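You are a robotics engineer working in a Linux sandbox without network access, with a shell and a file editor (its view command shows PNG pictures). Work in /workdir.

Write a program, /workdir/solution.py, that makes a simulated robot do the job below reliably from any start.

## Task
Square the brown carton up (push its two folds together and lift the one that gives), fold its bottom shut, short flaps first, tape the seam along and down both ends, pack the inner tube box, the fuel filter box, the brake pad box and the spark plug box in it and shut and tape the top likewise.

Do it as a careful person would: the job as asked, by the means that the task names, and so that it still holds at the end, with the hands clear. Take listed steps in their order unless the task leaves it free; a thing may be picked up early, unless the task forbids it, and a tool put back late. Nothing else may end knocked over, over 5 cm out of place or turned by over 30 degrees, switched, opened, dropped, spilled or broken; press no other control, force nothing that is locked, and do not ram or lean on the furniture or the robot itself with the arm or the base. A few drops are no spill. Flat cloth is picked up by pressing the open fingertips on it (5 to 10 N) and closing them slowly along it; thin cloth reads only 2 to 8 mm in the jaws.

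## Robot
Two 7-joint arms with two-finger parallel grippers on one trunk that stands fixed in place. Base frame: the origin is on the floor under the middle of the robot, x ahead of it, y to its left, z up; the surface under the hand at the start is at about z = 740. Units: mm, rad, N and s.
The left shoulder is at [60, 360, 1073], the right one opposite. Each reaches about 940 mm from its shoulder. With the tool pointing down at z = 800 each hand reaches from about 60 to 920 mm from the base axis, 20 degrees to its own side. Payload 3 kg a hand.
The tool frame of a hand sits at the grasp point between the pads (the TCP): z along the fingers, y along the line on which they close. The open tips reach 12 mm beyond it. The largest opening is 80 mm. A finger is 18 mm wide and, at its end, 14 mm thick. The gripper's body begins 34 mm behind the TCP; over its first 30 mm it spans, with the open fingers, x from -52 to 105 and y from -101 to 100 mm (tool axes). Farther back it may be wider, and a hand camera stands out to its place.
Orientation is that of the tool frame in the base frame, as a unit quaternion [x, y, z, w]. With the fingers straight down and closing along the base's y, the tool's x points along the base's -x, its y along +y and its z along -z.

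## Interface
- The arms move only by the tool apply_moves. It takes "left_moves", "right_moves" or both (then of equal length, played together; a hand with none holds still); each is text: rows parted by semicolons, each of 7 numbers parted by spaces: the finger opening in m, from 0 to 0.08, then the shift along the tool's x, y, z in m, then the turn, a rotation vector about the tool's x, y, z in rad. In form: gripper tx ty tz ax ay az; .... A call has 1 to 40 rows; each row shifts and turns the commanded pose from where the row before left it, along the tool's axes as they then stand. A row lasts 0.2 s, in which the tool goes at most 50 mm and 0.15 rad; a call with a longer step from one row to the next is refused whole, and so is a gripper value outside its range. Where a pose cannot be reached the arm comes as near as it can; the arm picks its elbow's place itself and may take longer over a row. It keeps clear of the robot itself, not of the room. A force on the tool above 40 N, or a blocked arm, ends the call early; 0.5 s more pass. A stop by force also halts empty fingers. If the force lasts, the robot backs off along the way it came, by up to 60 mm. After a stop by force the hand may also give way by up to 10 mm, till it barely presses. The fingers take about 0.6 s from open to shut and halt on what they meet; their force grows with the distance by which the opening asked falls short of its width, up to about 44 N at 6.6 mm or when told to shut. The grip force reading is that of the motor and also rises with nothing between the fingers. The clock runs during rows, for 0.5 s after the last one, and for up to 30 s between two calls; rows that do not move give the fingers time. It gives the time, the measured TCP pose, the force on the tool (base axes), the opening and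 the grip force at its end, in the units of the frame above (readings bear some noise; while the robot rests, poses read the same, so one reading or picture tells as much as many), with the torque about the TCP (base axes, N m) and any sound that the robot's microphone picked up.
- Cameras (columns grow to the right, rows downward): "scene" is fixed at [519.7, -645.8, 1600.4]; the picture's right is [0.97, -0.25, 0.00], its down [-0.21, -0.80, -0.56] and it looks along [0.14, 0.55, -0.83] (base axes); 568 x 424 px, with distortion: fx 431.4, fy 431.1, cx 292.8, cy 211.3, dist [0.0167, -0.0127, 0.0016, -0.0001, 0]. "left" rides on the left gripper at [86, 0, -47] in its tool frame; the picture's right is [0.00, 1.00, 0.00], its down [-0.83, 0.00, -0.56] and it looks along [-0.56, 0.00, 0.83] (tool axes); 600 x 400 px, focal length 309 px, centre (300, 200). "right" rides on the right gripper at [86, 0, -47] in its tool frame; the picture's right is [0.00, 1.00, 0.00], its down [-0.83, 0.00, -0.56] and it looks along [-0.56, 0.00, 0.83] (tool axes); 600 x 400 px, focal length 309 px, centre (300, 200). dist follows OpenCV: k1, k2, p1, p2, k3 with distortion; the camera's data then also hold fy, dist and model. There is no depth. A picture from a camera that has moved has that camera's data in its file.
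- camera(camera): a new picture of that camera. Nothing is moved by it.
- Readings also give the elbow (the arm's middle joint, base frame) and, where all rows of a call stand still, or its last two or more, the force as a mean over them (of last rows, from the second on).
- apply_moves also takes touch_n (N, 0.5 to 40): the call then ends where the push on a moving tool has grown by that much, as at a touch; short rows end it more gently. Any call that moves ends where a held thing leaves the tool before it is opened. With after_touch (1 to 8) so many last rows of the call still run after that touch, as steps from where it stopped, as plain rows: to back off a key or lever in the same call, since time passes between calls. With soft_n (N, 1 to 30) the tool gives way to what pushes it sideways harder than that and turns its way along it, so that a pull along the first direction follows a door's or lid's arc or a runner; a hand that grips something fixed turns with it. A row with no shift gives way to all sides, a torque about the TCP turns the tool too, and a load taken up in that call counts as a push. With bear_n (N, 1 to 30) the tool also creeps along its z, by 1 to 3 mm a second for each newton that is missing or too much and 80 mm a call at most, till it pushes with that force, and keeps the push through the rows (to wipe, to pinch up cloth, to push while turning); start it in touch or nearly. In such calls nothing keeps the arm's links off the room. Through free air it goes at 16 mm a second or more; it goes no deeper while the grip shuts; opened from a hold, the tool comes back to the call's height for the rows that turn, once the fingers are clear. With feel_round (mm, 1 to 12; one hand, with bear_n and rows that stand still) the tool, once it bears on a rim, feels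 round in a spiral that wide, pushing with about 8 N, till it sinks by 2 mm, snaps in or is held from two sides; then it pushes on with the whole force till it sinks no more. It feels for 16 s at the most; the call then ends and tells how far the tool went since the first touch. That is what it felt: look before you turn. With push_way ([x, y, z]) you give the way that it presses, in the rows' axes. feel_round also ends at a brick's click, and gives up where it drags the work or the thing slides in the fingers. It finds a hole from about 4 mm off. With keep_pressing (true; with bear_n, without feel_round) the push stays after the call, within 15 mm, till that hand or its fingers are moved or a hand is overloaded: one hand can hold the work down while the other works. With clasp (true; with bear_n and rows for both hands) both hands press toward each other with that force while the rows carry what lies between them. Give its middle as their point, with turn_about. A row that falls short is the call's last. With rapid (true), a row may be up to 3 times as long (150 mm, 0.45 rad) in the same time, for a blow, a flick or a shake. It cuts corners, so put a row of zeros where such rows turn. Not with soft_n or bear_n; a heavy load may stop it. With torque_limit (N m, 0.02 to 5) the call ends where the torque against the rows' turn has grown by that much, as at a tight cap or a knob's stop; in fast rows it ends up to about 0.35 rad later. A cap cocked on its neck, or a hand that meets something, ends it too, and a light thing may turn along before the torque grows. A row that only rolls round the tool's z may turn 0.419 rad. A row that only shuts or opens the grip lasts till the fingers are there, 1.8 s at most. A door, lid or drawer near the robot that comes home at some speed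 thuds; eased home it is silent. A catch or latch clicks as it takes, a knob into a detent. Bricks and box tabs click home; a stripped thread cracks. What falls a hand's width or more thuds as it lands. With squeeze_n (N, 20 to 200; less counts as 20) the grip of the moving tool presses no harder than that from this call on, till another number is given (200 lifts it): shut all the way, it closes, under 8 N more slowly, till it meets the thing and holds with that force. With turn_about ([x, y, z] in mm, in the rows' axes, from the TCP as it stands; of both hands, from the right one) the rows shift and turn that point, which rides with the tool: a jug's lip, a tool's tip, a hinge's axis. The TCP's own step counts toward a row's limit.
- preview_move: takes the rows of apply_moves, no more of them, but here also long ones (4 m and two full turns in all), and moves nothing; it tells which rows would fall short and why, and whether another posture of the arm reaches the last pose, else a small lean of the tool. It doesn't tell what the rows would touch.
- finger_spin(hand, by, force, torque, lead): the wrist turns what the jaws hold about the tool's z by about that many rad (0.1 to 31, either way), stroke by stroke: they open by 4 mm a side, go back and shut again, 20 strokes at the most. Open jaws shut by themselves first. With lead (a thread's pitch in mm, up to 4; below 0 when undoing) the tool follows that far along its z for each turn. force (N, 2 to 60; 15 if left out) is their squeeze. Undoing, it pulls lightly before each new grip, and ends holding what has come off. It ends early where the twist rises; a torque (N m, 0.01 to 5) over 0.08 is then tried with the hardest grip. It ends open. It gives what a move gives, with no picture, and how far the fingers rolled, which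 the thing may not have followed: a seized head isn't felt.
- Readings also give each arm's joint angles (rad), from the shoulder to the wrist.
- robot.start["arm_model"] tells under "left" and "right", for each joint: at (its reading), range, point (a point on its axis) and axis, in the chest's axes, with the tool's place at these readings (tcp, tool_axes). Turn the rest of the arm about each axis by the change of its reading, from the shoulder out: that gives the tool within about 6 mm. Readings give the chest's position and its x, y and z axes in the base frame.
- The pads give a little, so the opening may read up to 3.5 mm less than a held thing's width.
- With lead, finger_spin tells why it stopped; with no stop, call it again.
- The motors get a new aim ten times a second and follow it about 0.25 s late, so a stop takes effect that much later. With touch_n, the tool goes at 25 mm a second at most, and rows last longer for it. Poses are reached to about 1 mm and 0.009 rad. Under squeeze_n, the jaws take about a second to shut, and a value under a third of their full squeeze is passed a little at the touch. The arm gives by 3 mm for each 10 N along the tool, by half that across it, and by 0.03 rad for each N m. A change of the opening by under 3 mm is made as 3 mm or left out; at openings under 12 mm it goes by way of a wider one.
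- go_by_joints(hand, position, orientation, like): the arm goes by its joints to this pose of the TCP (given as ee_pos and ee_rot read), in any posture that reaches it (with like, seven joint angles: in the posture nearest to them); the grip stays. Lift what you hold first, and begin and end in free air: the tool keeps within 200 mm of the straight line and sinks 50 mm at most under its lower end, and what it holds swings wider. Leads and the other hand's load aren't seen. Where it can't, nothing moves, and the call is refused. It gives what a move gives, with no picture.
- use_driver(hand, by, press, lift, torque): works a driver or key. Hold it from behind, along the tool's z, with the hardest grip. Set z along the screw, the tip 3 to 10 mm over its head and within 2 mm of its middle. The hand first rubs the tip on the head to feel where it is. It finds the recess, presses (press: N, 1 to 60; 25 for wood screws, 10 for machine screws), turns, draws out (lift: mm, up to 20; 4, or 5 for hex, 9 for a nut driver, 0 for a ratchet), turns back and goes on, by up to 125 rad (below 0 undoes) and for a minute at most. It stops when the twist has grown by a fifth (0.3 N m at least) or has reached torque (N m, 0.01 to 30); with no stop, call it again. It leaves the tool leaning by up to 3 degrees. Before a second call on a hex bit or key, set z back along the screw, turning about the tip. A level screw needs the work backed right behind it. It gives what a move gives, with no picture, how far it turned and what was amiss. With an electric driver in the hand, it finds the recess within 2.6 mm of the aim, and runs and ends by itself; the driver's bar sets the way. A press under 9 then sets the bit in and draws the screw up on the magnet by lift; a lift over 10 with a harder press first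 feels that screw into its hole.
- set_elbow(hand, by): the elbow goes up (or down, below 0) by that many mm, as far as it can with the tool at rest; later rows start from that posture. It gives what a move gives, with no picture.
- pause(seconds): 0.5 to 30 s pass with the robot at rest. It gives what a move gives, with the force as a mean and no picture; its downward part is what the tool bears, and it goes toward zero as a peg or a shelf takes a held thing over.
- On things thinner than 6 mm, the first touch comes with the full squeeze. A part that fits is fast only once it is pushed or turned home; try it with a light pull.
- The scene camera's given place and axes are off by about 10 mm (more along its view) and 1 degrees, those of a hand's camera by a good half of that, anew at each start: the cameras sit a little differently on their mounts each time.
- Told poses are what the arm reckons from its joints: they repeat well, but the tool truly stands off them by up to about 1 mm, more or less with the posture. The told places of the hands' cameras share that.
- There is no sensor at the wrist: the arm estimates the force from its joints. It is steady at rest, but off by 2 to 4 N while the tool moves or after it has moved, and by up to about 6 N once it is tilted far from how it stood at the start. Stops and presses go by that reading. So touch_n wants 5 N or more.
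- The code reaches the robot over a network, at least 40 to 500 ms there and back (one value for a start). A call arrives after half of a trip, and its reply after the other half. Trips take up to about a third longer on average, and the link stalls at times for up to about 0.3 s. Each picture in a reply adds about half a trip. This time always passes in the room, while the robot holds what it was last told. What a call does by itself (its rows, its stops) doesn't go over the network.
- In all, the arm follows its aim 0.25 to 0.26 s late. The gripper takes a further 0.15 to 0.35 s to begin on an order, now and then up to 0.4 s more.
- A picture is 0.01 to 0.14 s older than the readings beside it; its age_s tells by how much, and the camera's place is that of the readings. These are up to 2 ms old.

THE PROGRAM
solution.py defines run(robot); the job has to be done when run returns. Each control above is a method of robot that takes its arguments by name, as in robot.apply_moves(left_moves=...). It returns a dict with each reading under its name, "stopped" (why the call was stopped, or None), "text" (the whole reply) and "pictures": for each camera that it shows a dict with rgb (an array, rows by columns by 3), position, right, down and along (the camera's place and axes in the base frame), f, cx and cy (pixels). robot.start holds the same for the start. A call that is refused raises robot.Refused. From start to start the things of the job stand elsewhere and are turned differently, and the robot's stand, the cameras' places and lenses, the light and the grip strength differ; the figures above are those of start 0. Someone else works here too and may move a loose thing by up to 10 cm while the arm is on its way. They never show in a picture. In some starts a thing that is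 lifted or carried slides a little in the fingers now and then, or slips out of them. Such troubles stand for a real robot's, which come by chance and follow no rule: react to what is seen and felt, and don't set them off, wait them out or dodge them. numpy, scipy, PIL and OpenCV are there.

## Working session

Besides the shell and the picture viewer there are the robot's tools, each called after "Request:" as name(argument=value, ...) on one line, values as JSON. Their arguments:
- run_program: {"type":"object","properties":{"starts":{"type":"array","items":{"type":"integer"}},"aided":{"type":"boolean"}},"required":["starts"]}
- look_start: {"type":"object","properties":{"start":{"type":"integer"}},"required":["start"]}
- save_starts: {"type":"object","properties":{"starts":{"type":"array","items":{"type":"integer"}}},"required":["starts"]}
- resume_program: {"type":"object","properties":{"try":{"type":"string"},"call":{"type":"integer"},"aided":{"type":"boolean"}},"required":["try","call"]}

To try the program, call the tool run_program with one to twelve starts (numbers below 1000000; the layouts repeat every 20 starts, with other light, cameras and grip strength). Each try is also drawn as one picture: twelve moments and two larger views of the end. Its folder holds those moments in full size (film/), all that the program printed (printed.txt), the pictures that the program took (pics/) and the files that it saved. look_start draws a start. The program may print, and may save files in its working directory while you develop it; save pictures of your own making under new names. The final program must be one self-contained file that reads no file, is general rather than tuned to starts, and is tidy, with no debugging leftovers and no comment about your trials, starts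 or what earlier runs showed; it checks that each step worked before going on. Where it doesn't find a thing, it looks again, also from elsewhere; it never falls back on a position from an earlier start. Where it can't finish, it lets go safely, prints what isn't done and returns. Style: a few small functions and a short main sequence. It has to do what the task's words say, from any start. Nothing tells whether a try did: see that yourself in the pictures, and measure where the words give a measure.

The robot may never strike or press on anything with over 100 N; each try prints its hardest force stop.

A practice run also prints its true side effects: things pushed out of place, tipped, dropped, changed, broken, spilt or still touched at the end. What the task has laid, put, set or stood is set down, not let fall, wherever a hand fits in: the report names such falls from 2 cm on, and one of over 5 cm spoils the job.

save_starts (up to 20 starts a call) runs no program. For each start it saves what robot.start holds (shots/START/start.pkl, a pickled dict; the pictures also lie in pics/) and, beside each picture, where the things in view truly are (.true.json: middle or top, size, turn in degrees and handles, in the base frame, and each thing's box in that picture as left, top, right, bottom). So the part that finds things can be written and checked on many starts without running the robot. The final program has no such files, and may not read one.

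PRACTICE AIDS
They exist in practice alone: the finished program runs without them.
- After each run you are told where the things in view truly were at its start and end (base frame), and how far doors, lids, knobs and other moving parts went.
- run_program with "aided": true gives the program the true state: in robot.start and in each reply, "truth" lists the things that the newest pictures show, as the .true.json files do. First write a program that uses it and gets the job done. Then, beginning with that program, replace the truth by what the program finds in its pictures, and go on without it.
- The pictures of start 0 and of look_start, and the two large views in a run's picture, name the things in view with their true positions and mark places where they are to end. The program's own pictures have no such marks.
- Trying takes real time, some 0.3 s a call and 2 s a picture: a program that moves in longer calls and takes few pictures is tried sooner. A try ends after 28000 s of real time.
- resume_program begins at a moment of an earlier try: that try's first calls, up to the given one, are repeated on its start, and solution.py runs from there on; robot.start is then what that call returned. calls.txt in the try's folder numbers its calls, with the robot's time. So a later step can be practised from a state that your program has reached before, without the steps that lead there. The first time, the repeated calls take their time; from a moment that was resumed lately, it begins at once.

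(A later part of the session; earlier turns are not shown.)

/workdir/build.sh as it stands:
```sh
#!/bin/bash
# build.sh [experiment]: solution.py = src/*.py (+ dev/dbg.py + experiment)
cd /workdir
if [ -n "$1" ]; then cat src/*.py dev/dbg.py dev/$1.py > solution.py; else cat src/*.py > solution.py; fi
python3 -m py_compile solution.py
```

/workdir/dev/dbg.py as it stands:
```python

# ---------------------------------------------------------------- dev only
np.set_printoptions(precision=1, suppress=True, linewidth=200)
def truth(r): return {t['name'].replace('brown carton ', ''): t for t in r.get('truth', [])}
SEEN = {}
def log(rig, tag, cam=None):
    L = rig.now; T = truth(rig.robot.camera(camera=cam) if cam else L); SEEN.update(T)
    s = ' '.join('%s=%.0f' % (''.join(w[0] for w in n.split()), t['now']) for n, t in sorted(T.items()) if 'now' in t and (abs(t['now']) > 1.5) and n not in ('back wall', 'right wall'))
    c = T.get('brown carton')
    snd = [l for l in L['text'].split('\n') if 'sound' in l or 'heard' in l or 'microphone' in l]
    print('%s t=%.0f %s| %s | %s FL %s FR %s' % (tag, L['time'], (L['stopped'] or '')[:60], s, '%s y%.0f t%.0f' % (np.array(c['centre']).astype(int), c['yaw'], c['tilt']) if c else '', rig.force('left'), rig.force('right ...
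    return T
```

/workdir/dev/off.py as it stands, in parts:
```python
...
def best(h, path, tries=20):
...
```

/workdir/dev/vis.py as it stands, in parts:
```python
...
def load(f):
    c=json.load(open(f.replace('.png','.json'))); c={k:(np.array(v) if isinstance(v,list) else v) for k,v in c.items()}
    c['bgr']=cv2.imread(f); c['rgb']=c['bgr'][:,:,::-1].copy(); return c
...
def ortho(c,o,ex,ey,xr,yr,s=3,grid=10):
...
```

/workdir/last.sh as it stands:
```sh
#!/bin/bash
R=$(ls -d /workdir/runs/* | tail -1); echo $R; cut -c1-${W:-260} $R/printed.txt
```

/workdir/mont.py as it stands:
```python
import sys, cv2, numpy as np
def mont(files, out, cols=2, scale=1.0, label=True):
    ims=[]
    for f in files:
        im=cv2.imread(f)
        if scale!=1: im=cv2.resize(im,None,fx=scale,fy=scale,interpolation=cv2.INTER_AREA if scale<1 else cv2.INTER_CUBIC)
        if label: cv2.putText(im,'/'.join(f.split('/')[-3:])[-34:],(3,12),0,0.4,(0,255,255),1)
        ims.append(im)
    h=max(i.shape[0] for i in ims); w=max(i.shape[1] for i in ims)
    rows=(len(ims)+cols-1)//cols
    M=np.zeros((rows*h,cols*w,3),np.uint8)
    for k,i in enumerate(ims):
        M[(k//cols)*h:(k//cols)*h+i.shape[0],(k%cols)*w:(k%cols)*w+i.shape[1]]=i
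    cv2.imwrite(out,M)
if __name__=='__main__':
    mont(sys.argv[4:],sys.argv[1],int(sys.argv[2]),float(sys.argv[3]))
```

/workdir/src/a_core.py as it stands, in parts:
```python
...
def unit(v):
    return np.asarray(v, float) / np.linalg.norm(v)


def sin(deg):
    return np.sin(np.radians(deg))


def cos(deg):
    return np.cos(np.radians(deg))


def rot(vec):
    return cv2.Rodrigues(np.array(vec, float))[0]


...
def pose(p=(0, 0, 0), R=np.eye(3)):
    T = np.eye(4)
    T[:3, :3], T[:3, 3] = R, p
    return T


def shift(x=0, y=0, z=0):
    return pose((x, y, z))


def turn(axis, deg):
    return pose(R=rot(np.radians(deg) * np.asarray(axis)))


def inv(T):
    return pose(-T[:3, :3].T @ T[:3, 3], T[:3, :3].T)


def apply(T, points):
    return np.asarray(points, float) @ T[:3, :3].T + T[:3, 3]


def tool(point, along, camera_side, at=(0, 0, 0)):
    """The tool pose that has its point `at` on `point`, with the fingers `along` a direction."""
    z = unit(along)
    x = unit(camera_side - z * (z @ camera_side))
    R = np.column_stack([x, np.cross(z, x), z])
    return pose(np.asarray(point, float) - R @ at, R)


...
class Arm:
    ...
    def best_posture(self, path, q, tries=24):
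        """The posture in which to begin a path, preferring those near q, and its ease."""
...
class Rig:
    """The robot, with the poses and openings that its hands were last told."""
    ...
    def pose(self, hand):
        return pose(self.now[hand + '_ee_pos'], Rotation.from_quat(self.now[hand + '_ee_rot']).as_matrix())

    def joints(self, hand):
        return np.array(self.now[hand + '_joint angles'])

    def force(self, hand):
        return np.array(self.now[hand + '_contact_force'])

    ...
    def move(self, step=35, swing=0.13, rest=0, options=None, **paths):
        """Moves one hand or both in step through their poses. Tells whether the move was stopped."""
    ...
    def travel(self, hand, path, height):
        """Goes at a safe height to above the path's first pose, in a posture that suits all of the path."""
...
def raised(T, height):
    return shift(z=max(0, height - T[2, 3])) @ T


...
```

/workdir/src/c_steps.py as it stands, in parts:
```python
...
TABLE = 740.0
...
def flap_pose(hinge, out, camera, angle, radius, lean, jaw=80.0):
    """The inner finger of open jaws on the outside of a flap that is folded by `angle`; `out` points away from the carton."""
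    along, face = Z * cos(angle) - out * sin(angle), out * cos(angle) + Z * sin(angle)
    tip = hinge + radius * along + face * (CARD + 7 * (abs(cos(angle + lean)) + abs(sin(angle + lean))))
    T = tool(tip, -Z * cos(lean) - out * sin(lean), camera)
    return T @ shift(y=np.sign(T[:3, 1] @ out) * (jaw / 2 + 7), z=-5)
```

Request:
run_program(starts=[12], aided=true)

```text
start 12: the program ran to its end; ended at 5 s after 3 calls; force stops 0; side effects: none; picture: runs/042_start12/film.png
truly, at the start (base frame, mm): brown carton middle [626.0, -163.0, 742.0], turned -88.0 degrees; inner tube box middle [749.0, 35.0, 762.0], turned 157.0 degrees; brown carton inside top [577.0, -165.0, 818.0], turned -88.0 degrees; fuel filter box middle [789.0, 131.0, 760.0], turned 7.0 degrees; brake pad box middle [557.0, 145.0, 751.0], turned -106.0 degrees; spark plug box middle [561.0, 24.0, 753.0], turned 146.0 degrees; brown carton back bottom flap middle [537.0, -316.0, 751.0], turned to 0.0 degrees (shut 90.0, open 0.0); brown carton right bottom flap middle [542.0, -346.0, 744.0], turned to -0.0 degrees (shut 90.0, open 0.0); brown carton back wall middle [631.0, -313.0, 751.0], turned to 178.0 degrees (shut 90.0, open 0.0); brown carton right wall middle [632.0, -344.0, 744.0], turned to 2.0 degrees (shut 90.0, open 0.0); brown carton front bottom flap middle [532.0, -167.0, 742.0], turned to 0.0 degrees (shut 90.0, open 0.0); brown carton back top flap middle [725.0, -310.0, 751.0], turned to 0.0 degrees (shut 90.0, open 0.0); brown carton right top flap middle [722.0, -340.0, 744.0], turned to -0.0 degrees (shut 90.0, open 0.0); brown carton left bottom flap middle [535.0, -136.0, 748.0], turned to 0.0 degrees (shut 90.0, open 0.0); brown carton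 left wall middle [625.0, -133.0, 748.0], turned to 2.0 degrees (shut 90.0, open 0.0); blue tape gun middle [673.0, -565.0, 769.0], turned 20.0 degrees
truly, at the end (base frame, mm): brown carton middle [626.0, -163.0, 742.0], turned -88.0 degrees; inner tube box middle [749.0, 35.0, 762.0], turned 157.0 degrees; brown carton inside top [577.0, -165.0, 818.0], turned -88.0 degrees; fuel filter box middle [789.0, 131.0, 760.0], turned 7.0 degrees; brake pad box middle [557.0, 145.0, 751.0], turned -106.0 degrees; spark plug box middle [561.0, 24.0, 753.0], turned 146.0 degrees; blue tape gun middle [673.0, -565.0, 769.0], turned 20.0 degrees; brown carton right top flap middle [722.0, -340.0, 744.0], turned to -0.0 degrees (shut 90.0, open 0.0); brown carton back top flap middle [725.0, -310.0, 751.0], turned to 0.0 degrees (shut 90.0, open 0.0); brown carton right wall middle [632.0, -344.0, 744.0], turned to 2.0 degrees (shut 90.0, open 0.0); brown carton back wall middle [631.0, -313.0, 751.0], turned to 178.0 degrees (shut 90.0, open 0.0); brown carton right bottom flap middle [542.0, -346.0, 744.0], turned to -0.0 degrees (shut 90.0, open 0.0); brown carton back bottom flap middle [537.0, -316.0, 751.0], turned to 0.0 degrees (shut 90.0, open 0.0); leaflet middle [965.0, -202.0, 873.0], turned -82.0 degrees; brown carton front top flap middle [720.0, -160.0, 742.0], turned to 0.0 degrees (shut 90.0, open 0.0); brown carton left top flap middle [715.0, -130.0, 748.0], turned to 0.0 degrees (shut 90.0, open 0.0)
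truly, parts that move: brown carton back bottom flap turns from 90 (shut) to 0 (open) degrees: 0 at the start, 0 to 0 on the way, 0 at the end; brown carton right bottom flap turns from 90 (shut) to 0 (open) degrees: -0 at the start, -0 to -0 on the way, -0 at the end; brown carton back wall turns from 90 (shut) to 0 (open) degrees: 178 at the start, 178 to 178 on the way, 178 at the end; brown carton right wall turns from 90 (shut) to 0 (open) degrees: 2 at the start, 2 to 2 on the way, 2 at the end; brown carton front bottom flap turns from 90 (shut) to 0 (open) degrees: 0 at the start, 0 to 0 on the way, 0 at the end; brown carton back top flap turns from 90 (shut) to 0 (open) degrees: 0 at the start, 0 to 0 on the way, 0 at the end; brown carton right top flap turns from 90 (shut) to 0 (open) degrees: -0 at the start, -0 to -0 on the way, -0 at the end; brown carton left bottom flap turns from 90 (shut) to 0 (open) degrees: 0 at the start, 0 to 0 on the way, 0 at the end
{'name': 'blue tape gun', 'centre': [673.0, -565.0, 769.0], 'size': [307.0, 125.0, 58.0], 'yaw': 20.0, 'tilt': 0, 'foot_top_z': [740.0, 798.0], 'handles': [[592.0, -614.0, 769.0]]}
      travel right ease -9.00 best -9.00 None
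the right arm does not reach
      travel right ease -9.00 best -9.00 None
the right arm does not reach
      travel right ease -9.00 best -9.00 None
the right arm does not reach
      travel right ease -9.00 best -9.00 None
the right arm does not reach
      travel right ease 0.69 best -9.00 None
```

```bash
cd /workdir && cat >> dev/dbg.py <<'EOF'
def peek(rig, hand, eye, target, height=TABLE + 250, floor=TABLE + 75):
    ahead = unit(np.subtract(target, eye)); a = unit(np.cross(ahead, (0.3, 0.9, 0.1))); best = None
    for roll in range(0, 360, 30):
        up = rot(np.radians(roll) * ahead) @ a
        T = tool(eye, ahead * cos(34) - up * sin(34), -ahead * sin(34) - up * cos(34), at=(86, 0, -47))
        low = apply(T, [(0, 50, 12), (0, -50, 12), (0, 102, -34), (0, -102, -34), (-52, 0, -46)])[:, 2].min()
        if low < floor: continue
        q, e = rig.arm[hand].best_posture([raised(T, height), T], rig.joints(hand), 6)
        if e > 0.1 and (best is None or min(e, .4) + low / 1000 > best[0]): best = min(e, .4) + low / 1000, T
    if best is None: print('no view', eye); return
    rig.travel(hand, [best[1]], height); rig.move(**{hand: best[1]}); return rig.robot.camera(camera=hand)
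EOF
cat > dev/e9.py <<'EOF'
def run(robot):
    rig = Rig(robot)
    g = truth(robot.start)['blue tape gun']; print(g)
    G = pose(g['centre']) @ turn(Z, g['yaw'])
    for eye, at in (((120, -30, 150), (121, -30, 0)), ((30, -20, 190), (32, -20, 0)), ((110, -160, 110), (120, -30, 0)), ((230, -60, 120), (120, -30, 0)), ((130, 90, 120), (120, -30, 0))):
        peek(rig, 'right', apply(G, eye), apply(G, at))
EOF
./build.sh e9
```

```text
(no output)
```

Request:
run_program(starts=[12], aided=true)

```text
start 12: the program ran to its end; ended at 24 s after 13 calls; force stops 0; side effects: none; picture: runs/043_start12/film.png
truly, at the start (base frame, mm): brown carton middle [626.0, -163.0, 742.0], turned -88.0 degrees; inner tube box middle [749.0, 35.0, 762.0], turned 157.0 degrees; brown carton inside top [577.0, -165.0, 818.0], turned -88.0 degrees; fuel filter box middle [789.0, 131.0, 760.0], turned 7.0 degrees; brake pad box middle [557.0, 145.0, 751.0], turned -106.0 degrees; spark plug box middle [561.0, 24.0, 753.0], turned 146.0 degrees; brown carton back bottom flap middle [537.0, -316.0, 751.0], turned to 0.0 degrees (shut 90.0, open 0.0); brown carton right bottom flap middle [542.0, -346.0, 744.0], turned to -0.0 degrees (shut 90.0, open 0.0); brown carton back wall middle [631.0, -313.0, 751.0], turned to 178.0 degrees (shut 90.0, open 0.0); brown carton right wall middle [632.0, -344.0, 744.0], turned to 2.0 degrees (shut 90.0, open 0.0); brown carton front bottom flap middle [532.0, -167.0, 742.0], turned to 0.0 degrees (shut 90.0, open 0.0); brown carton back top flap middle [725.0, -310.0, 751.0], turned to 0.0 degrees (shut 90.0, open 0.0); brown carton right top flap middle [722.0, -340.0, 744.0], turned to -0.0 degrees (shut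 90.0, open 0.0); brown carton left bottom flap middle [535.0, -136.0, 748.0], turned to 0.0 degrees (shut 90.0, open 0.0); brown carton left wall middle [625.0, -133.0, 748.0], turned to 2.0 degrees (shut 90.0, open 0.0); blue tape gun middle [673.0, -565.0, 769.0], turned 20.0 degrees
truly, at the end (base frame, mm): brown carton middle [626.0, -163.0, 742.0], turned -88.0 degrees; inner tube box middle [749.0, 35.0, 762.0], turned 157.0 degrees; brown carton inside top [577.0, -165.0, 818.0], turned -88.0 degrees; fuel filter box middle [789.0, 131.0, 760.0], turned 7.0 degrees; brake pad box middle [557.0, 145.0, 751.0], turned -106.0 degrees; spark plug box middle [561.0, 24.0, 753.0], turned 146.0 degrees; blue tape gun middle [673.0, -565.0, 769.0], turned 20.0 degrees; brown carton right top flap middle [722.0, -340.0, 744.0], turned to -0.0 degrees (shut 90.0, open 0.0); brown carton back top flap middle [725.0, -310.0, 751.0], turned to 0.0 degrees (shut 90.0, open 0.0); brown carton right wall middle [632.0, -344.0, 744.0], turned to 2.0 degrees (shut 90.0, open 0.0); brown carton back wall middle [631.0, -313.0, 751.0], turned to 178.0 degrees (shut 90.0, open 0.0); brown carton right bottom flap middle [542.0, -346.0, 744.0], turned to -0.0 degrees (shut 90.0, open 0.0); brown carton back bottom flap middle [537.0, -316.0, 751.0], turned to 0.0 degrees (shut 90.0, open 0.0); leaflet middle [965.0, -202.0, 873.0], turned -82.0 degrees; brown carton front top flap middle [720.0, -160.0, 742.0], turned to 0.0 degrees (shut 90.0, open 0.0); brown carton left top flap middle [715.0, -130.0, 748.0], turned to 0.0 degrees (shut 90.0, open 0.0)
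truly, parts that move: brown carton back bottom flap turns from 90 (shut) to 0 (open) degrees: 0 at the start, 0 to 0 on the way, 0 at the end; brown carton right bottom flap turns from 90 (shut) to 0 (open) degrees: -0 at the start, -0 to -0 on the way, -0 at the end; brown carton back wall turns from 90 (shut) to 0 (open) degrees: 178 at the start, 178 to 178 on the way, 178 at the end; brown carton right wall turns from 90 (shut) to 0 (open) degrees: 2 at the start, 2 to 2 on the way, 2 at the end; brown carton front bottom flap turns from 90 (shut) to 0 (open) degrees: 0 at the start, 0 to 0 on the way, 0 at the end; brown carton back top flap turns from 90 (shut) to 0 (open) degrees: 0 at the start, 0 to 0 on the way, 0 at the end; brown carton right top flap turns from 90 (shut) to 0 (open) degrees: -0 at the start, -0 to -0 on the way, -0 at the end; brown carton left bottom flap turns from 90 (shut) to 0 (open) degrees: 0 at the start, 0 to 0 on the way, 0 at the end
{'name': 'blue tape gun', 'centre': [673.0, -565.0, 769.0], 'size': [307.0, 125.0, 58.0], 'yaw': 20.0, 'tilt': 0, 'foot_top_z': [740.0, 798.0], 'handles': [[592.0, -614.0, 769.0]]}
      travel right ease 0.46 best -9.00 None
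      travel right ease 0.46 best -9.00 None
      travel right ease 0.54 best -9.00 None
no view [ 909.7 -542.7  889. ]
      travel right ease -9.00 best 0.74 [-0.4  0.8  0.3  1.1 -0.5  1.3  1.1]
```

```bash
cd /workdir && ./last.sh; R=$(ls -d runs/* | tail -1); ls $R/pics; python3 mont.py v/a.png 2 1.3 $R/pics/*.png
```

```text
/workdir/runs/043_start12
{'name': 'blue tape gun', 'centre': [673.0, -565.0, 769.0], 'size': [307.0, 125.0, 58.0], 'yaw': 20.0, 'tilt': 0, 'foot_top_z': [740.0, 798.0], 'handles': [[592.0, -614.0, 769.0]]}
      travel right ease 0.46 best -9.00 None
      travel right ease 0.46 best -9.00 None
      travel right ease 0.54 best -9.00 None
no view [ 909.7 -542.7  889. ]
      travel right ease -9.00 best 0.74 [-0.4  0.8  0.3  1.1 -0.5  1.3  1.1]
000_left.json
000_left.png
000_right.json
000_right.png
000_scene.json
000_scene.png
004_right.json
004_right.png
007_right.json
007_right.png
011_right.json
011_right.png
016_right.json
016_right.png
```

View /workdir/v/a.png

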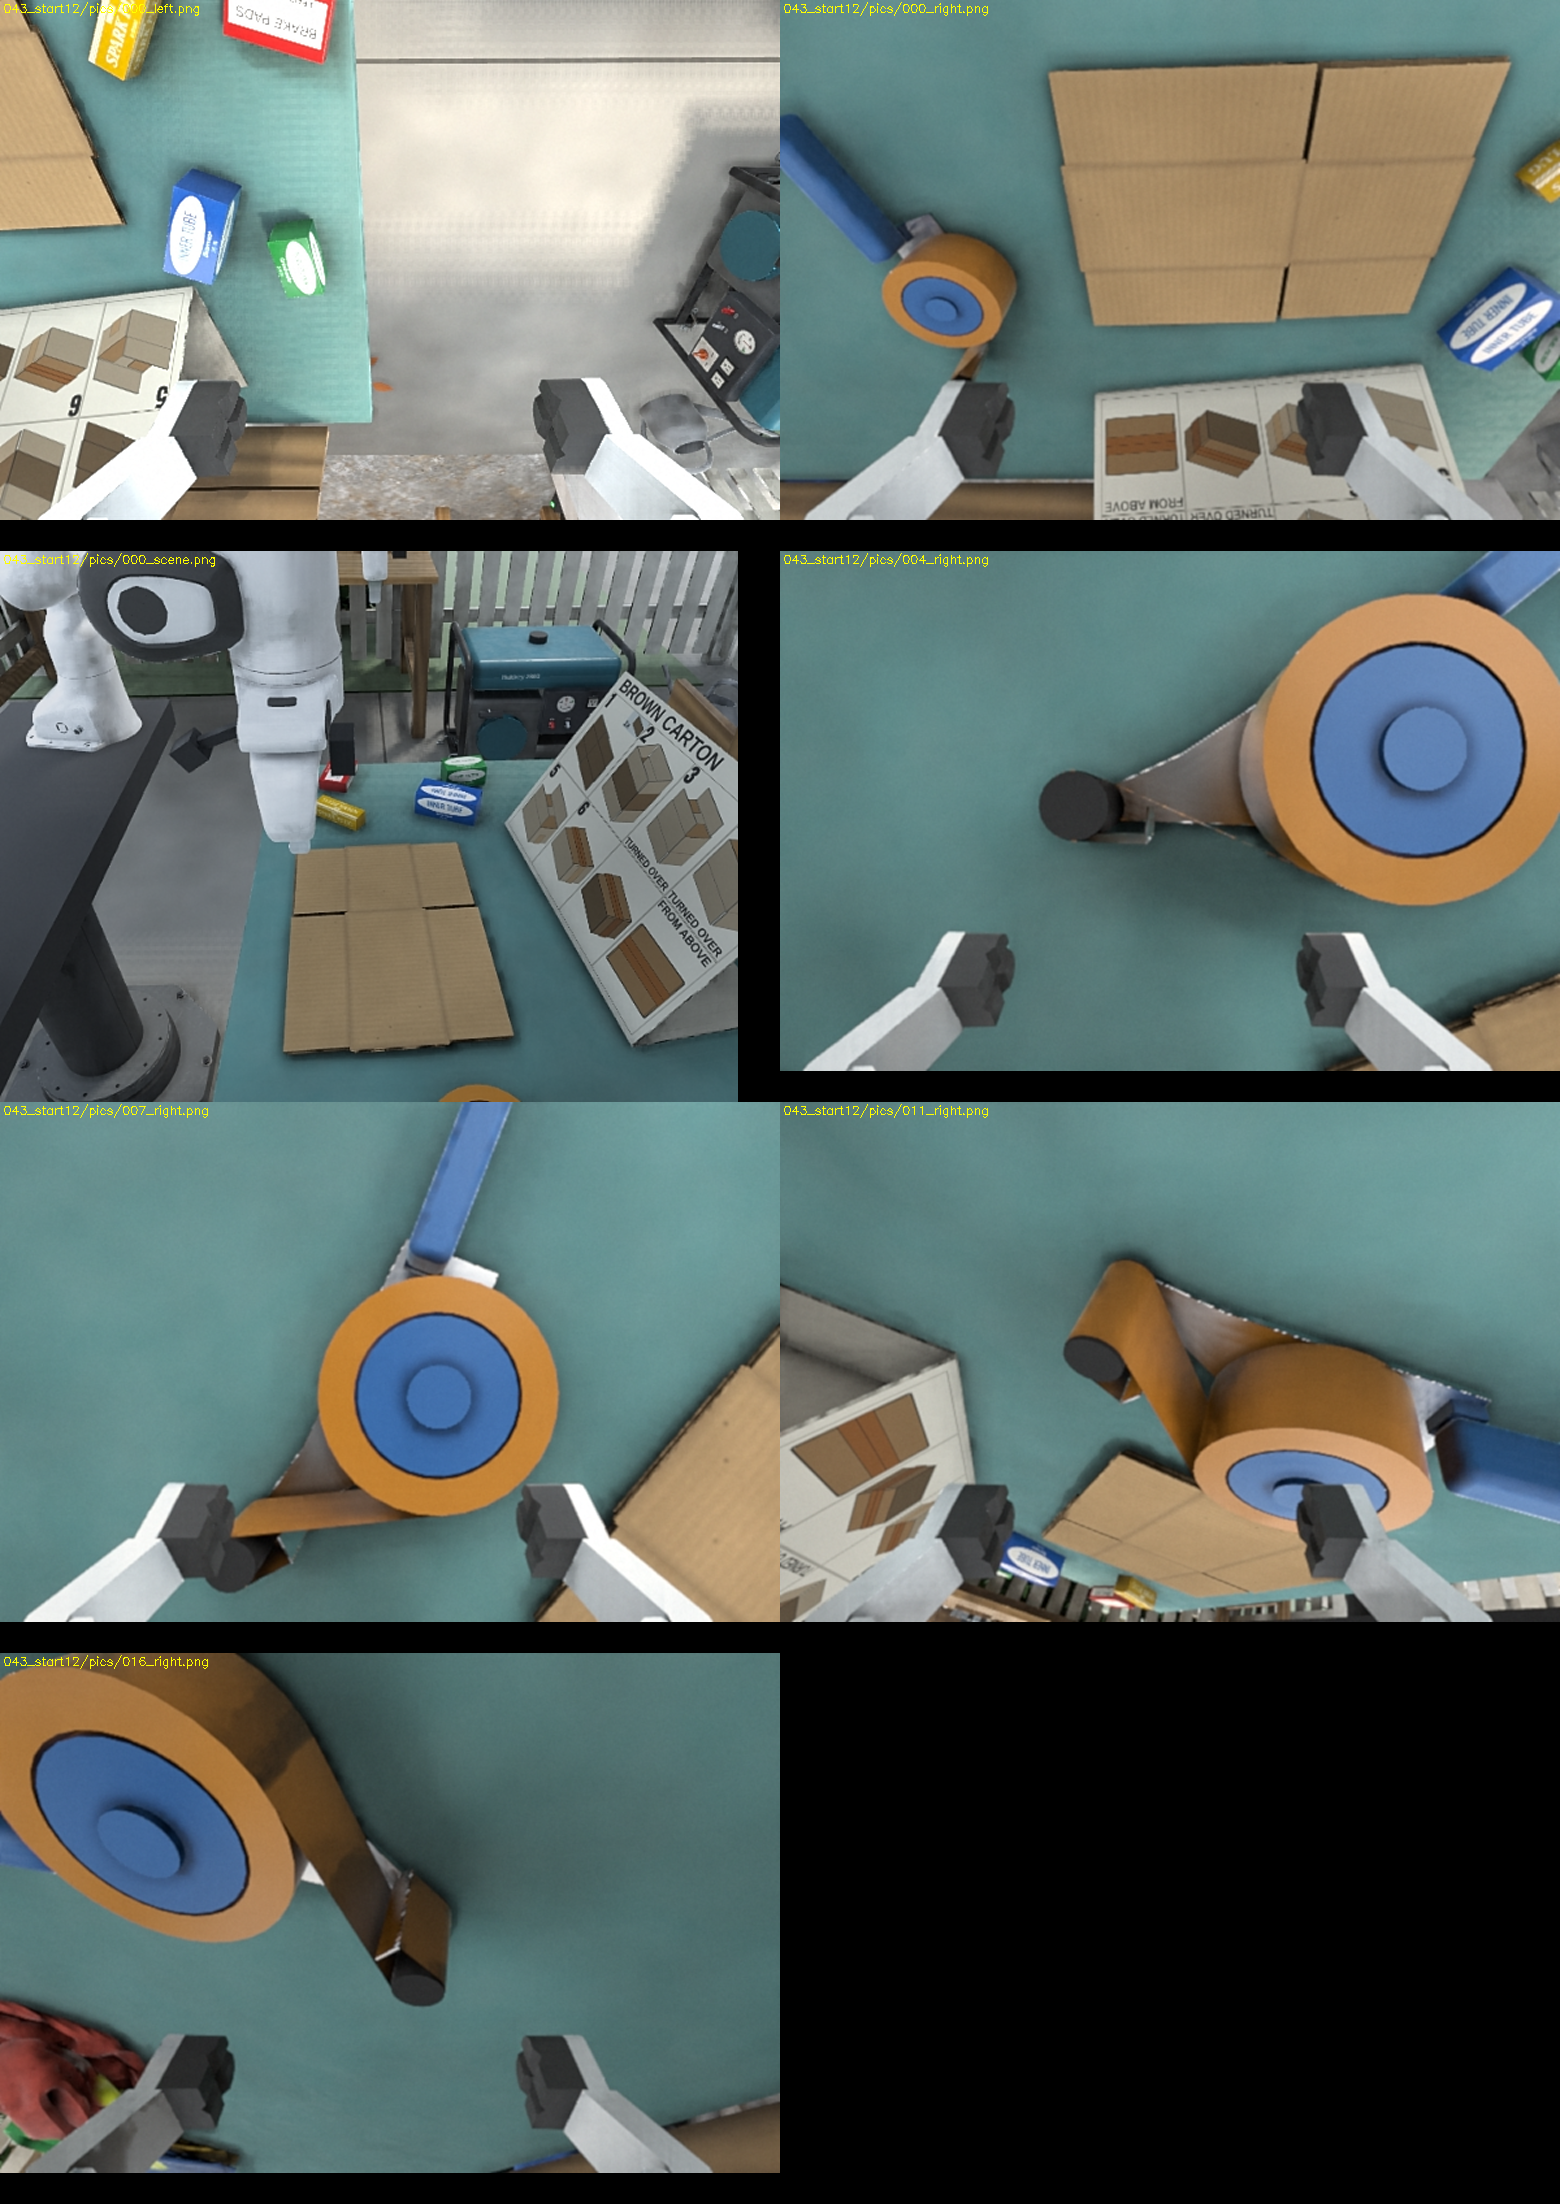

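```bash
cd /workdir && cat > dev/v1.py <<'EOF'
import sys; sys.path.insert(0,'dev')
from vis import *
a=np.radians(20); ex=(np.cos(a),np.sin(a),0); ey=(-np.sin(a),np.cos(a),0)
c=load('runs/043_start12/pics/004_right.png')
ims=[ortho(c,(673,-565,z),ex,ey,(-20,170),(-80,70),5) for z in (794,742)]
cv2.imwrite('v/a.png',np.hstack(ims))
EOF
python3 dev/v1.py
```

```text
(no output)
```

View /workdir/v/a.png

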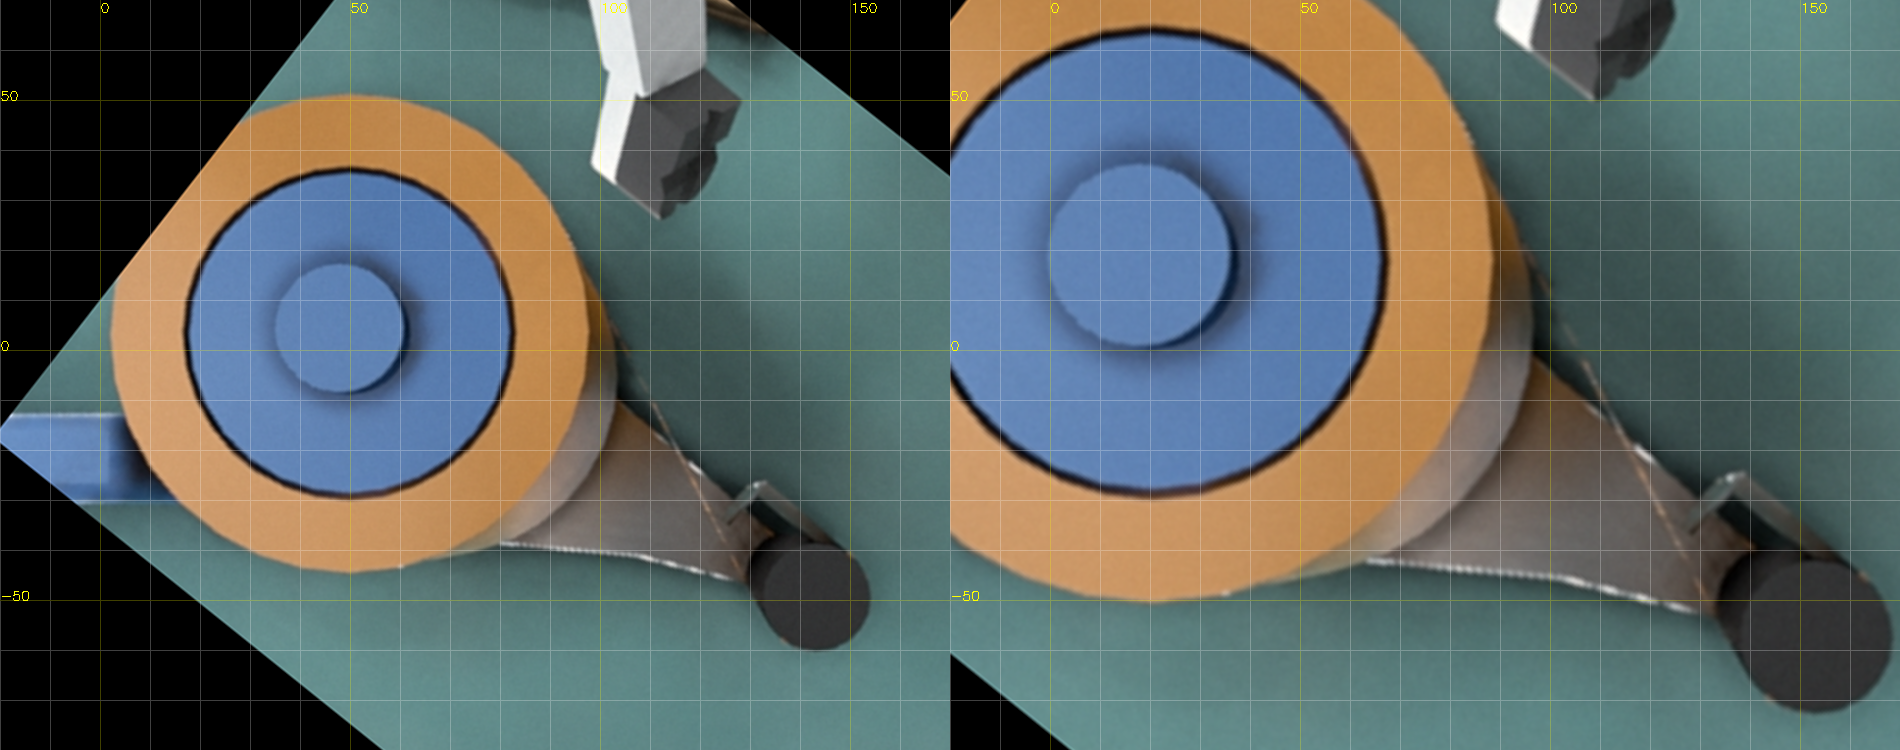

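```bash
cd /workdir && cat > dev/v1.py <<'EOF'
import sys; sys.path.insert(0,'dev')
from vis import *
a=np.radians(20); ex=(np.cos(a),np.sin(a),0); ey=(-np.sin(a),np.cos(a),0)
ims=[]
for n in ('000','007','011','016'):
    c=load('runs/043_start12/pics/%s_right.png'%n); print(c['position'],c['along'],c['f'],c.get('age_s'))
    ims.append(ortho(c,(673,-565,792),ex,ey,(-60,170),(-80,70),3.5))
cv2.imwrite('v/a.png',np.vstack([np.hstack(ims[:2]),np.hstack(ims[2:])]))
EOF
python3 dev/v1.py; cat runs/043_start12/pics/004_right.json
```

```text
[ 457.8 -331.8 1073.8] [ 0.5618  0.0021 -0.8273] 308.9 0.024
[ 708.2 -572.8  958.6] [ 0.0127  0.0042 -0.9999] 308.9 0.053
[ 830.5 -677.2  879.5] [-0.208   0.7404 -0.6392] 308.9 0.054
[ 765.3 -438.   889. ] [ 0.187  -0.6829 -0.7062] 308.9 0.036
{"position": [795.8, -552.6, 918.0], "right": [-0.9477, 0.3189, -0.0046], "down": [0.3189, 0.9477, 0.0116], "along": [0.0081, 0.0095, -0.9999], "f": 308.9, "cx": 300.0, "cy": 200.0, "age_s": 0.052}
```

View /workdir/v/a.png

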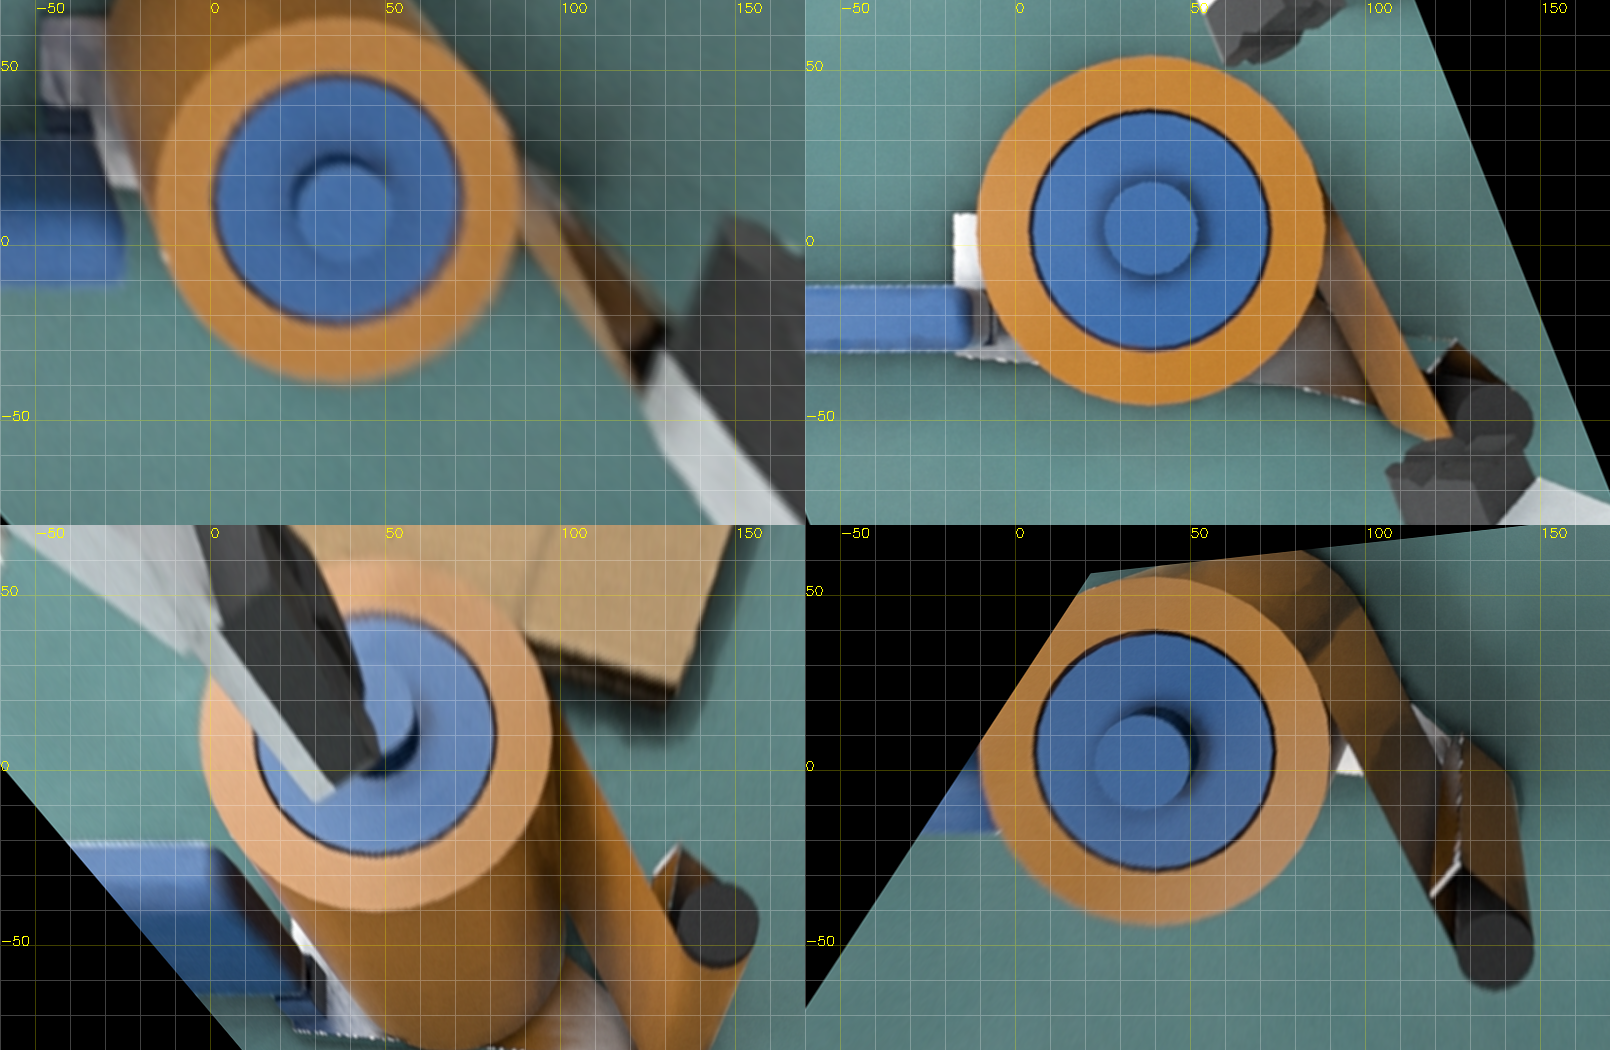

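```bash
cd /workdir && cat > dev/e8.py <<'EOF'
HELD = shift(-42, -17, -2) @ tool((0, 0, 0), -Z, -X)
def gun_pose(F, x, z, psi):
    return F @ shift(x, 0, z) @ turn(Y, -psi) @ pose(R=np.column_stack([-Z, X, -Y])) @ shift(-141.5, 48, 0) @ HELD
def run(robot):
    rig = Rig(robot); rig.jaw.update(right=0, left=80)
    F = pose((581, -248.5, 927)) @ turn(Z, 2)
    def side(z, x=20): return F @ shift(z=z) @ flap_pose(np.array([x, 75, 0]), Y, -X, 90, 17, 42)
    rig.aim = {'left': side(-6), 'right': gun_pose(F, -92.5, 11, 2)}
    def G(x, z, psi, tag='', step=8, cam=None):
        rig.move(step=step, right=gun_pose(F, x, z, psi)); T = truth(rig.now); g = T.get('blue tape gun'); s = ''
        if g:
            N = rig.pose('right') @ inv(HELD); h = apply(inv(N), g['handles'][0]) - apply(inv(N), g['centre'])
            tw = np.degrees(np.arctan2(-h[1], -h[0]) - np.arctan2(18.3, 92.9))
            s = 'twist %.1f roller %s' % (tw, apply(inv(F) @ N @ shift(-42, -17) @ turn(Z, tw) @ shift(42, 17), (141.5, -48, 0)))
        print(tag, '%d %d %d' % (x, z, psi), s, rig.force('right'), rig.now['right_ft_torque'][1], [l for l in rig.now['text'].split('\n') if 'heard' in l], T['brown carton']['centre'][:2])
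        if cam: robot.camera(camera='left')
    rig.move(left=shift(y=60, z=90) @ rig.aim['left'])
    peek(rig, 'left', apply(F, (150, 110, 60)), apply(F, (108, 0, -20)), TABLE + 300)
    peek(rig, 'left', apply(F, (-125, 210, 10)), apply(F, (-125, 0, 0)), TABLE + 300)
    G(-100, 13, 2, 'end', cam=1); G(-100, 15, 25, 'lean'); G(-102, 15, 52, 'lean', cam=1)
    for x, z in ((-115, 13), (-122, 7), (-125, 0), (-125, -8), (-122, -10), (-120, -12)): G(x, z, 52, 'round', cam=1)
EOF
./build.sh e8
```

```text
(no output)
```

Request:
resume_program(try="039_start12", call=133, aided=true)

```text
start 12: the program ran to its end; ended at 244 s after 25 calls; force stops 0; side effects: pc gun is still touched; picture: runs/044_start12/film.png
truly, at the start (base frame, mm): brown carton middle [626.0, -163.0, 742.0], turned -88.0 degrees; inner tube box middle [749.0, 35.0, 762.0], turned 157.0 degrees; brown carton inside top [577.0, -165.0, 818.0], turned -88.0 degrees; fuel filter box middle [789.0, 131.0, 760.0], turned 7.0 degrees; brake pad box middle [557.0, 145.0, 751.0], turned -106.0 degrees; spark plug box middle [561.0, 24.0, 753.0], turned 146.0 degrees; brown carton back bottom flap middle [537.0, -316.0, 751.0], turned to 0.0 degrees (shut 90.0, open 0.0); brown carton right bottom flap middle [542.0, -346.0, 744.0], turned to -0.0 degrees (shut 90.0, open 0.0); brown carton back wall middle [631.0, -313.0, 751.0], turned to 178.0 degrees (shut 90.0, open 0.0); brown carton right wall middle [632.0, -344.0, 744.0], turned to 2.0 degrees (shut 90.0, open 0.0); brown carton front bottom flap middle [532.0, -167.0, 742.0], turned to 0.0 degrees (shut 90.0, open 0.0); brown carton back top flap middle [725.0, -310.0, 751.0], turned to 0.0 degrees (shut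 90.0, open 0.0); brown carton right top flap middle [722.0, -340.0, 744.0], turned to -0.0 degrees (shut 90.0, open 0.0); brown carton left bottom flap middle [535.0, -136.0, 748.0], turned to 0.0 degrees (shut 90.0, open 0.0); brown carton left wall middle [625.0, -133.0, 748.0], turned to 2.0 degrees (shut 90.0, open 0.0); blue tape gun middle [673.0, -565.0, 769.0], turned 20.0 degrees
truly, at the end (base frame, mm): brown carton middle [584.0, -172.0, 871.0], turned -178.0 degrees; inner tube box middle [749.0, 35.0, 762.0], turned 157.0 degrees; brown carton inside top [587.0, -248.0, 921.0], turned -178.0 degrees; fuel filter box middle [789.0, 131.0, 760.0], turned 7.0 degrees; brake pad box middle [557.0, 145.0, 751.0], turned -106.0 degrees; blue tape gun middle [381.0, -258.0, 1038.0], turned 2.0 degrees; brown carton right bottom flap middle [516.0, -252.0, 923.0], turned to 90.2 degrees (shut 90.0, open 0.0); brown carton front bottom flap middle [585.0, -210.0, 927.0], turned to 90.3 degrees (shut 90.0, open 0.0); brown carton right wall middle [477.0, -253.0, 871.0], turned to 88.1 degrees (shut 90.0, open 0.0); brown carton back bottom flap middle [583.0, -287.0, 927.0], turned to 90.3 degrees (shut 90.0, open 0.0); brown carton left bottom flap middle [653.0, -245.0, 923.0], turned to 90.1 degrees (shut 90.0, open 0.0); brown carton right top flap middle [477.0, -253.0, 782.0], turned to 0.0 degrees (shut 90.0, open 0.0); brown carton front top flap middle [584.0, -173.0, 778.0], turned to 1.3 degrees (shut 90.0, open 0.0); brown carton back wall middle [585.0, -325.0, 871.0], turned to 91.9 degrees (shut 90.0, open 0.0); brown carton left wall middle [691.0, -244.0, 871.0], turned to 88.1 degrees (shut 90.0, open 0.0); brown carton back top flap middle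 [585.0, -325.0, 778.0], turned to 0.9 degrees (shut 90.0, open 0.0)
truly, parts that move: brown carton back bottom flap turns from 90 (shut) to 0 (open) degrees: 0 at the start, 0 to 90.3 on the way, 90.3 at the end; brown carton right bottom flap turns from 90 (shut) to 0 (open) degrees: -0 at the start, -0 to 90.3 on the way, 90.2 at the end; brown carton back wall turns from 90 (shut) to 0 (open) degrees: 178 at the start, 91.9 to 178 on the way, 91.9 at the end; brown carton right wall turns from 90 (shut) to 0 (open) degrees: 2 at the start, 2 to 88.1 on the way, 88.1 at the end; brown carton front bottom flap turns from 90 (shut) to 0 (open) degrees: 0 at the start, 0 to 90.4 on the way, 90.3 at the end; brown carton back top flap turns from 90 (shut) to 0 (open) degrees: 0 at the start, 0 to 1 on the way, 0.9 at the end; brown carton right top flap turns from 90 (shut) to 0 (open) degrees: -0 at the start, -0 to -0 on the way, 0 at the end; brown carton left bottom flap turns from 90 (shut) to 0 (open) degrees: 0 at the start, 0 to 90.1 on the way, 90.1 at the end
      travel left ease 0.36 best 0.59 [ 0.2  1.1  1.   1.  -0.7  0.9 -1.3]
      travel left ease 0.60 best -9.00 None
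end -100 13 2 twist -0.6 roller [-103.1   -0.2   15.8] [1.7 2.4 6.6] 0.11 [] [574.0, -172.0]
lean -100 15 25 twist -1.0 roller [-101.4   -0.5   14.9] [2.2 2.3 4.8] -0.44 [] [579.0, -172.0]
lean -102 15 52 twist -0.8 roller [-101.8   -1.5   14. ] [ 3.7  1.3 -0.2] -0.09 [] [579.0, -172.0]
round -115 13 52 twist -0.8 roller [-117.3   -1.2    8.8] [ 1.8  1.6 -4.8] 0.21 [] [580.0, -172.0]
round -122 7 52 twist -0.2 roller [-121.    -1.5    6.3] [ 3.   0.9 -3. ] 0.13 [] [580.0, -172.0]
round -125 0 52 twist -0.9 roller [-126.4   -1.6   -2.7] [ 2.   1.3 -3.1] 0.15 [] [580.0, -172.0]
round -125 -8 52 twist -1.0 roller [-126.4   -1.4  -10.9] [ 2.   1.8 -3.7] 0.09 [] [580.0, -172.0]
round -122 -10 52 twist -0.9 roller [-123.4   -1.9  -12.6] [ 0.8  1.5 -4.2] 0.33 [] [582.0, -172.0]
round -120 -12 52 twist -0.9 roller [-121.3   -1.8  -14.8] [ 0.7  1.8 -3.5] 0.39 [] [584.0, -172.0]
```

```bash
cd /workdir && R=$(ls -d runs/* | tail -1); ls $R/pics; python3 mont.py v/a.png 3 1 $R/pics/*_left.png
```

```text
167_left.json
167_left.png
171_left.json
171_left.png
173_left.json
173_left.png
176_left.json
176_left.png
178_left.json
178_left.png
180_left.json
180_left.png
182_left.json
182_left.png
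184_left.json
184_left.png
187_left.json
187_left.png
189_left.json
189_left.png
```

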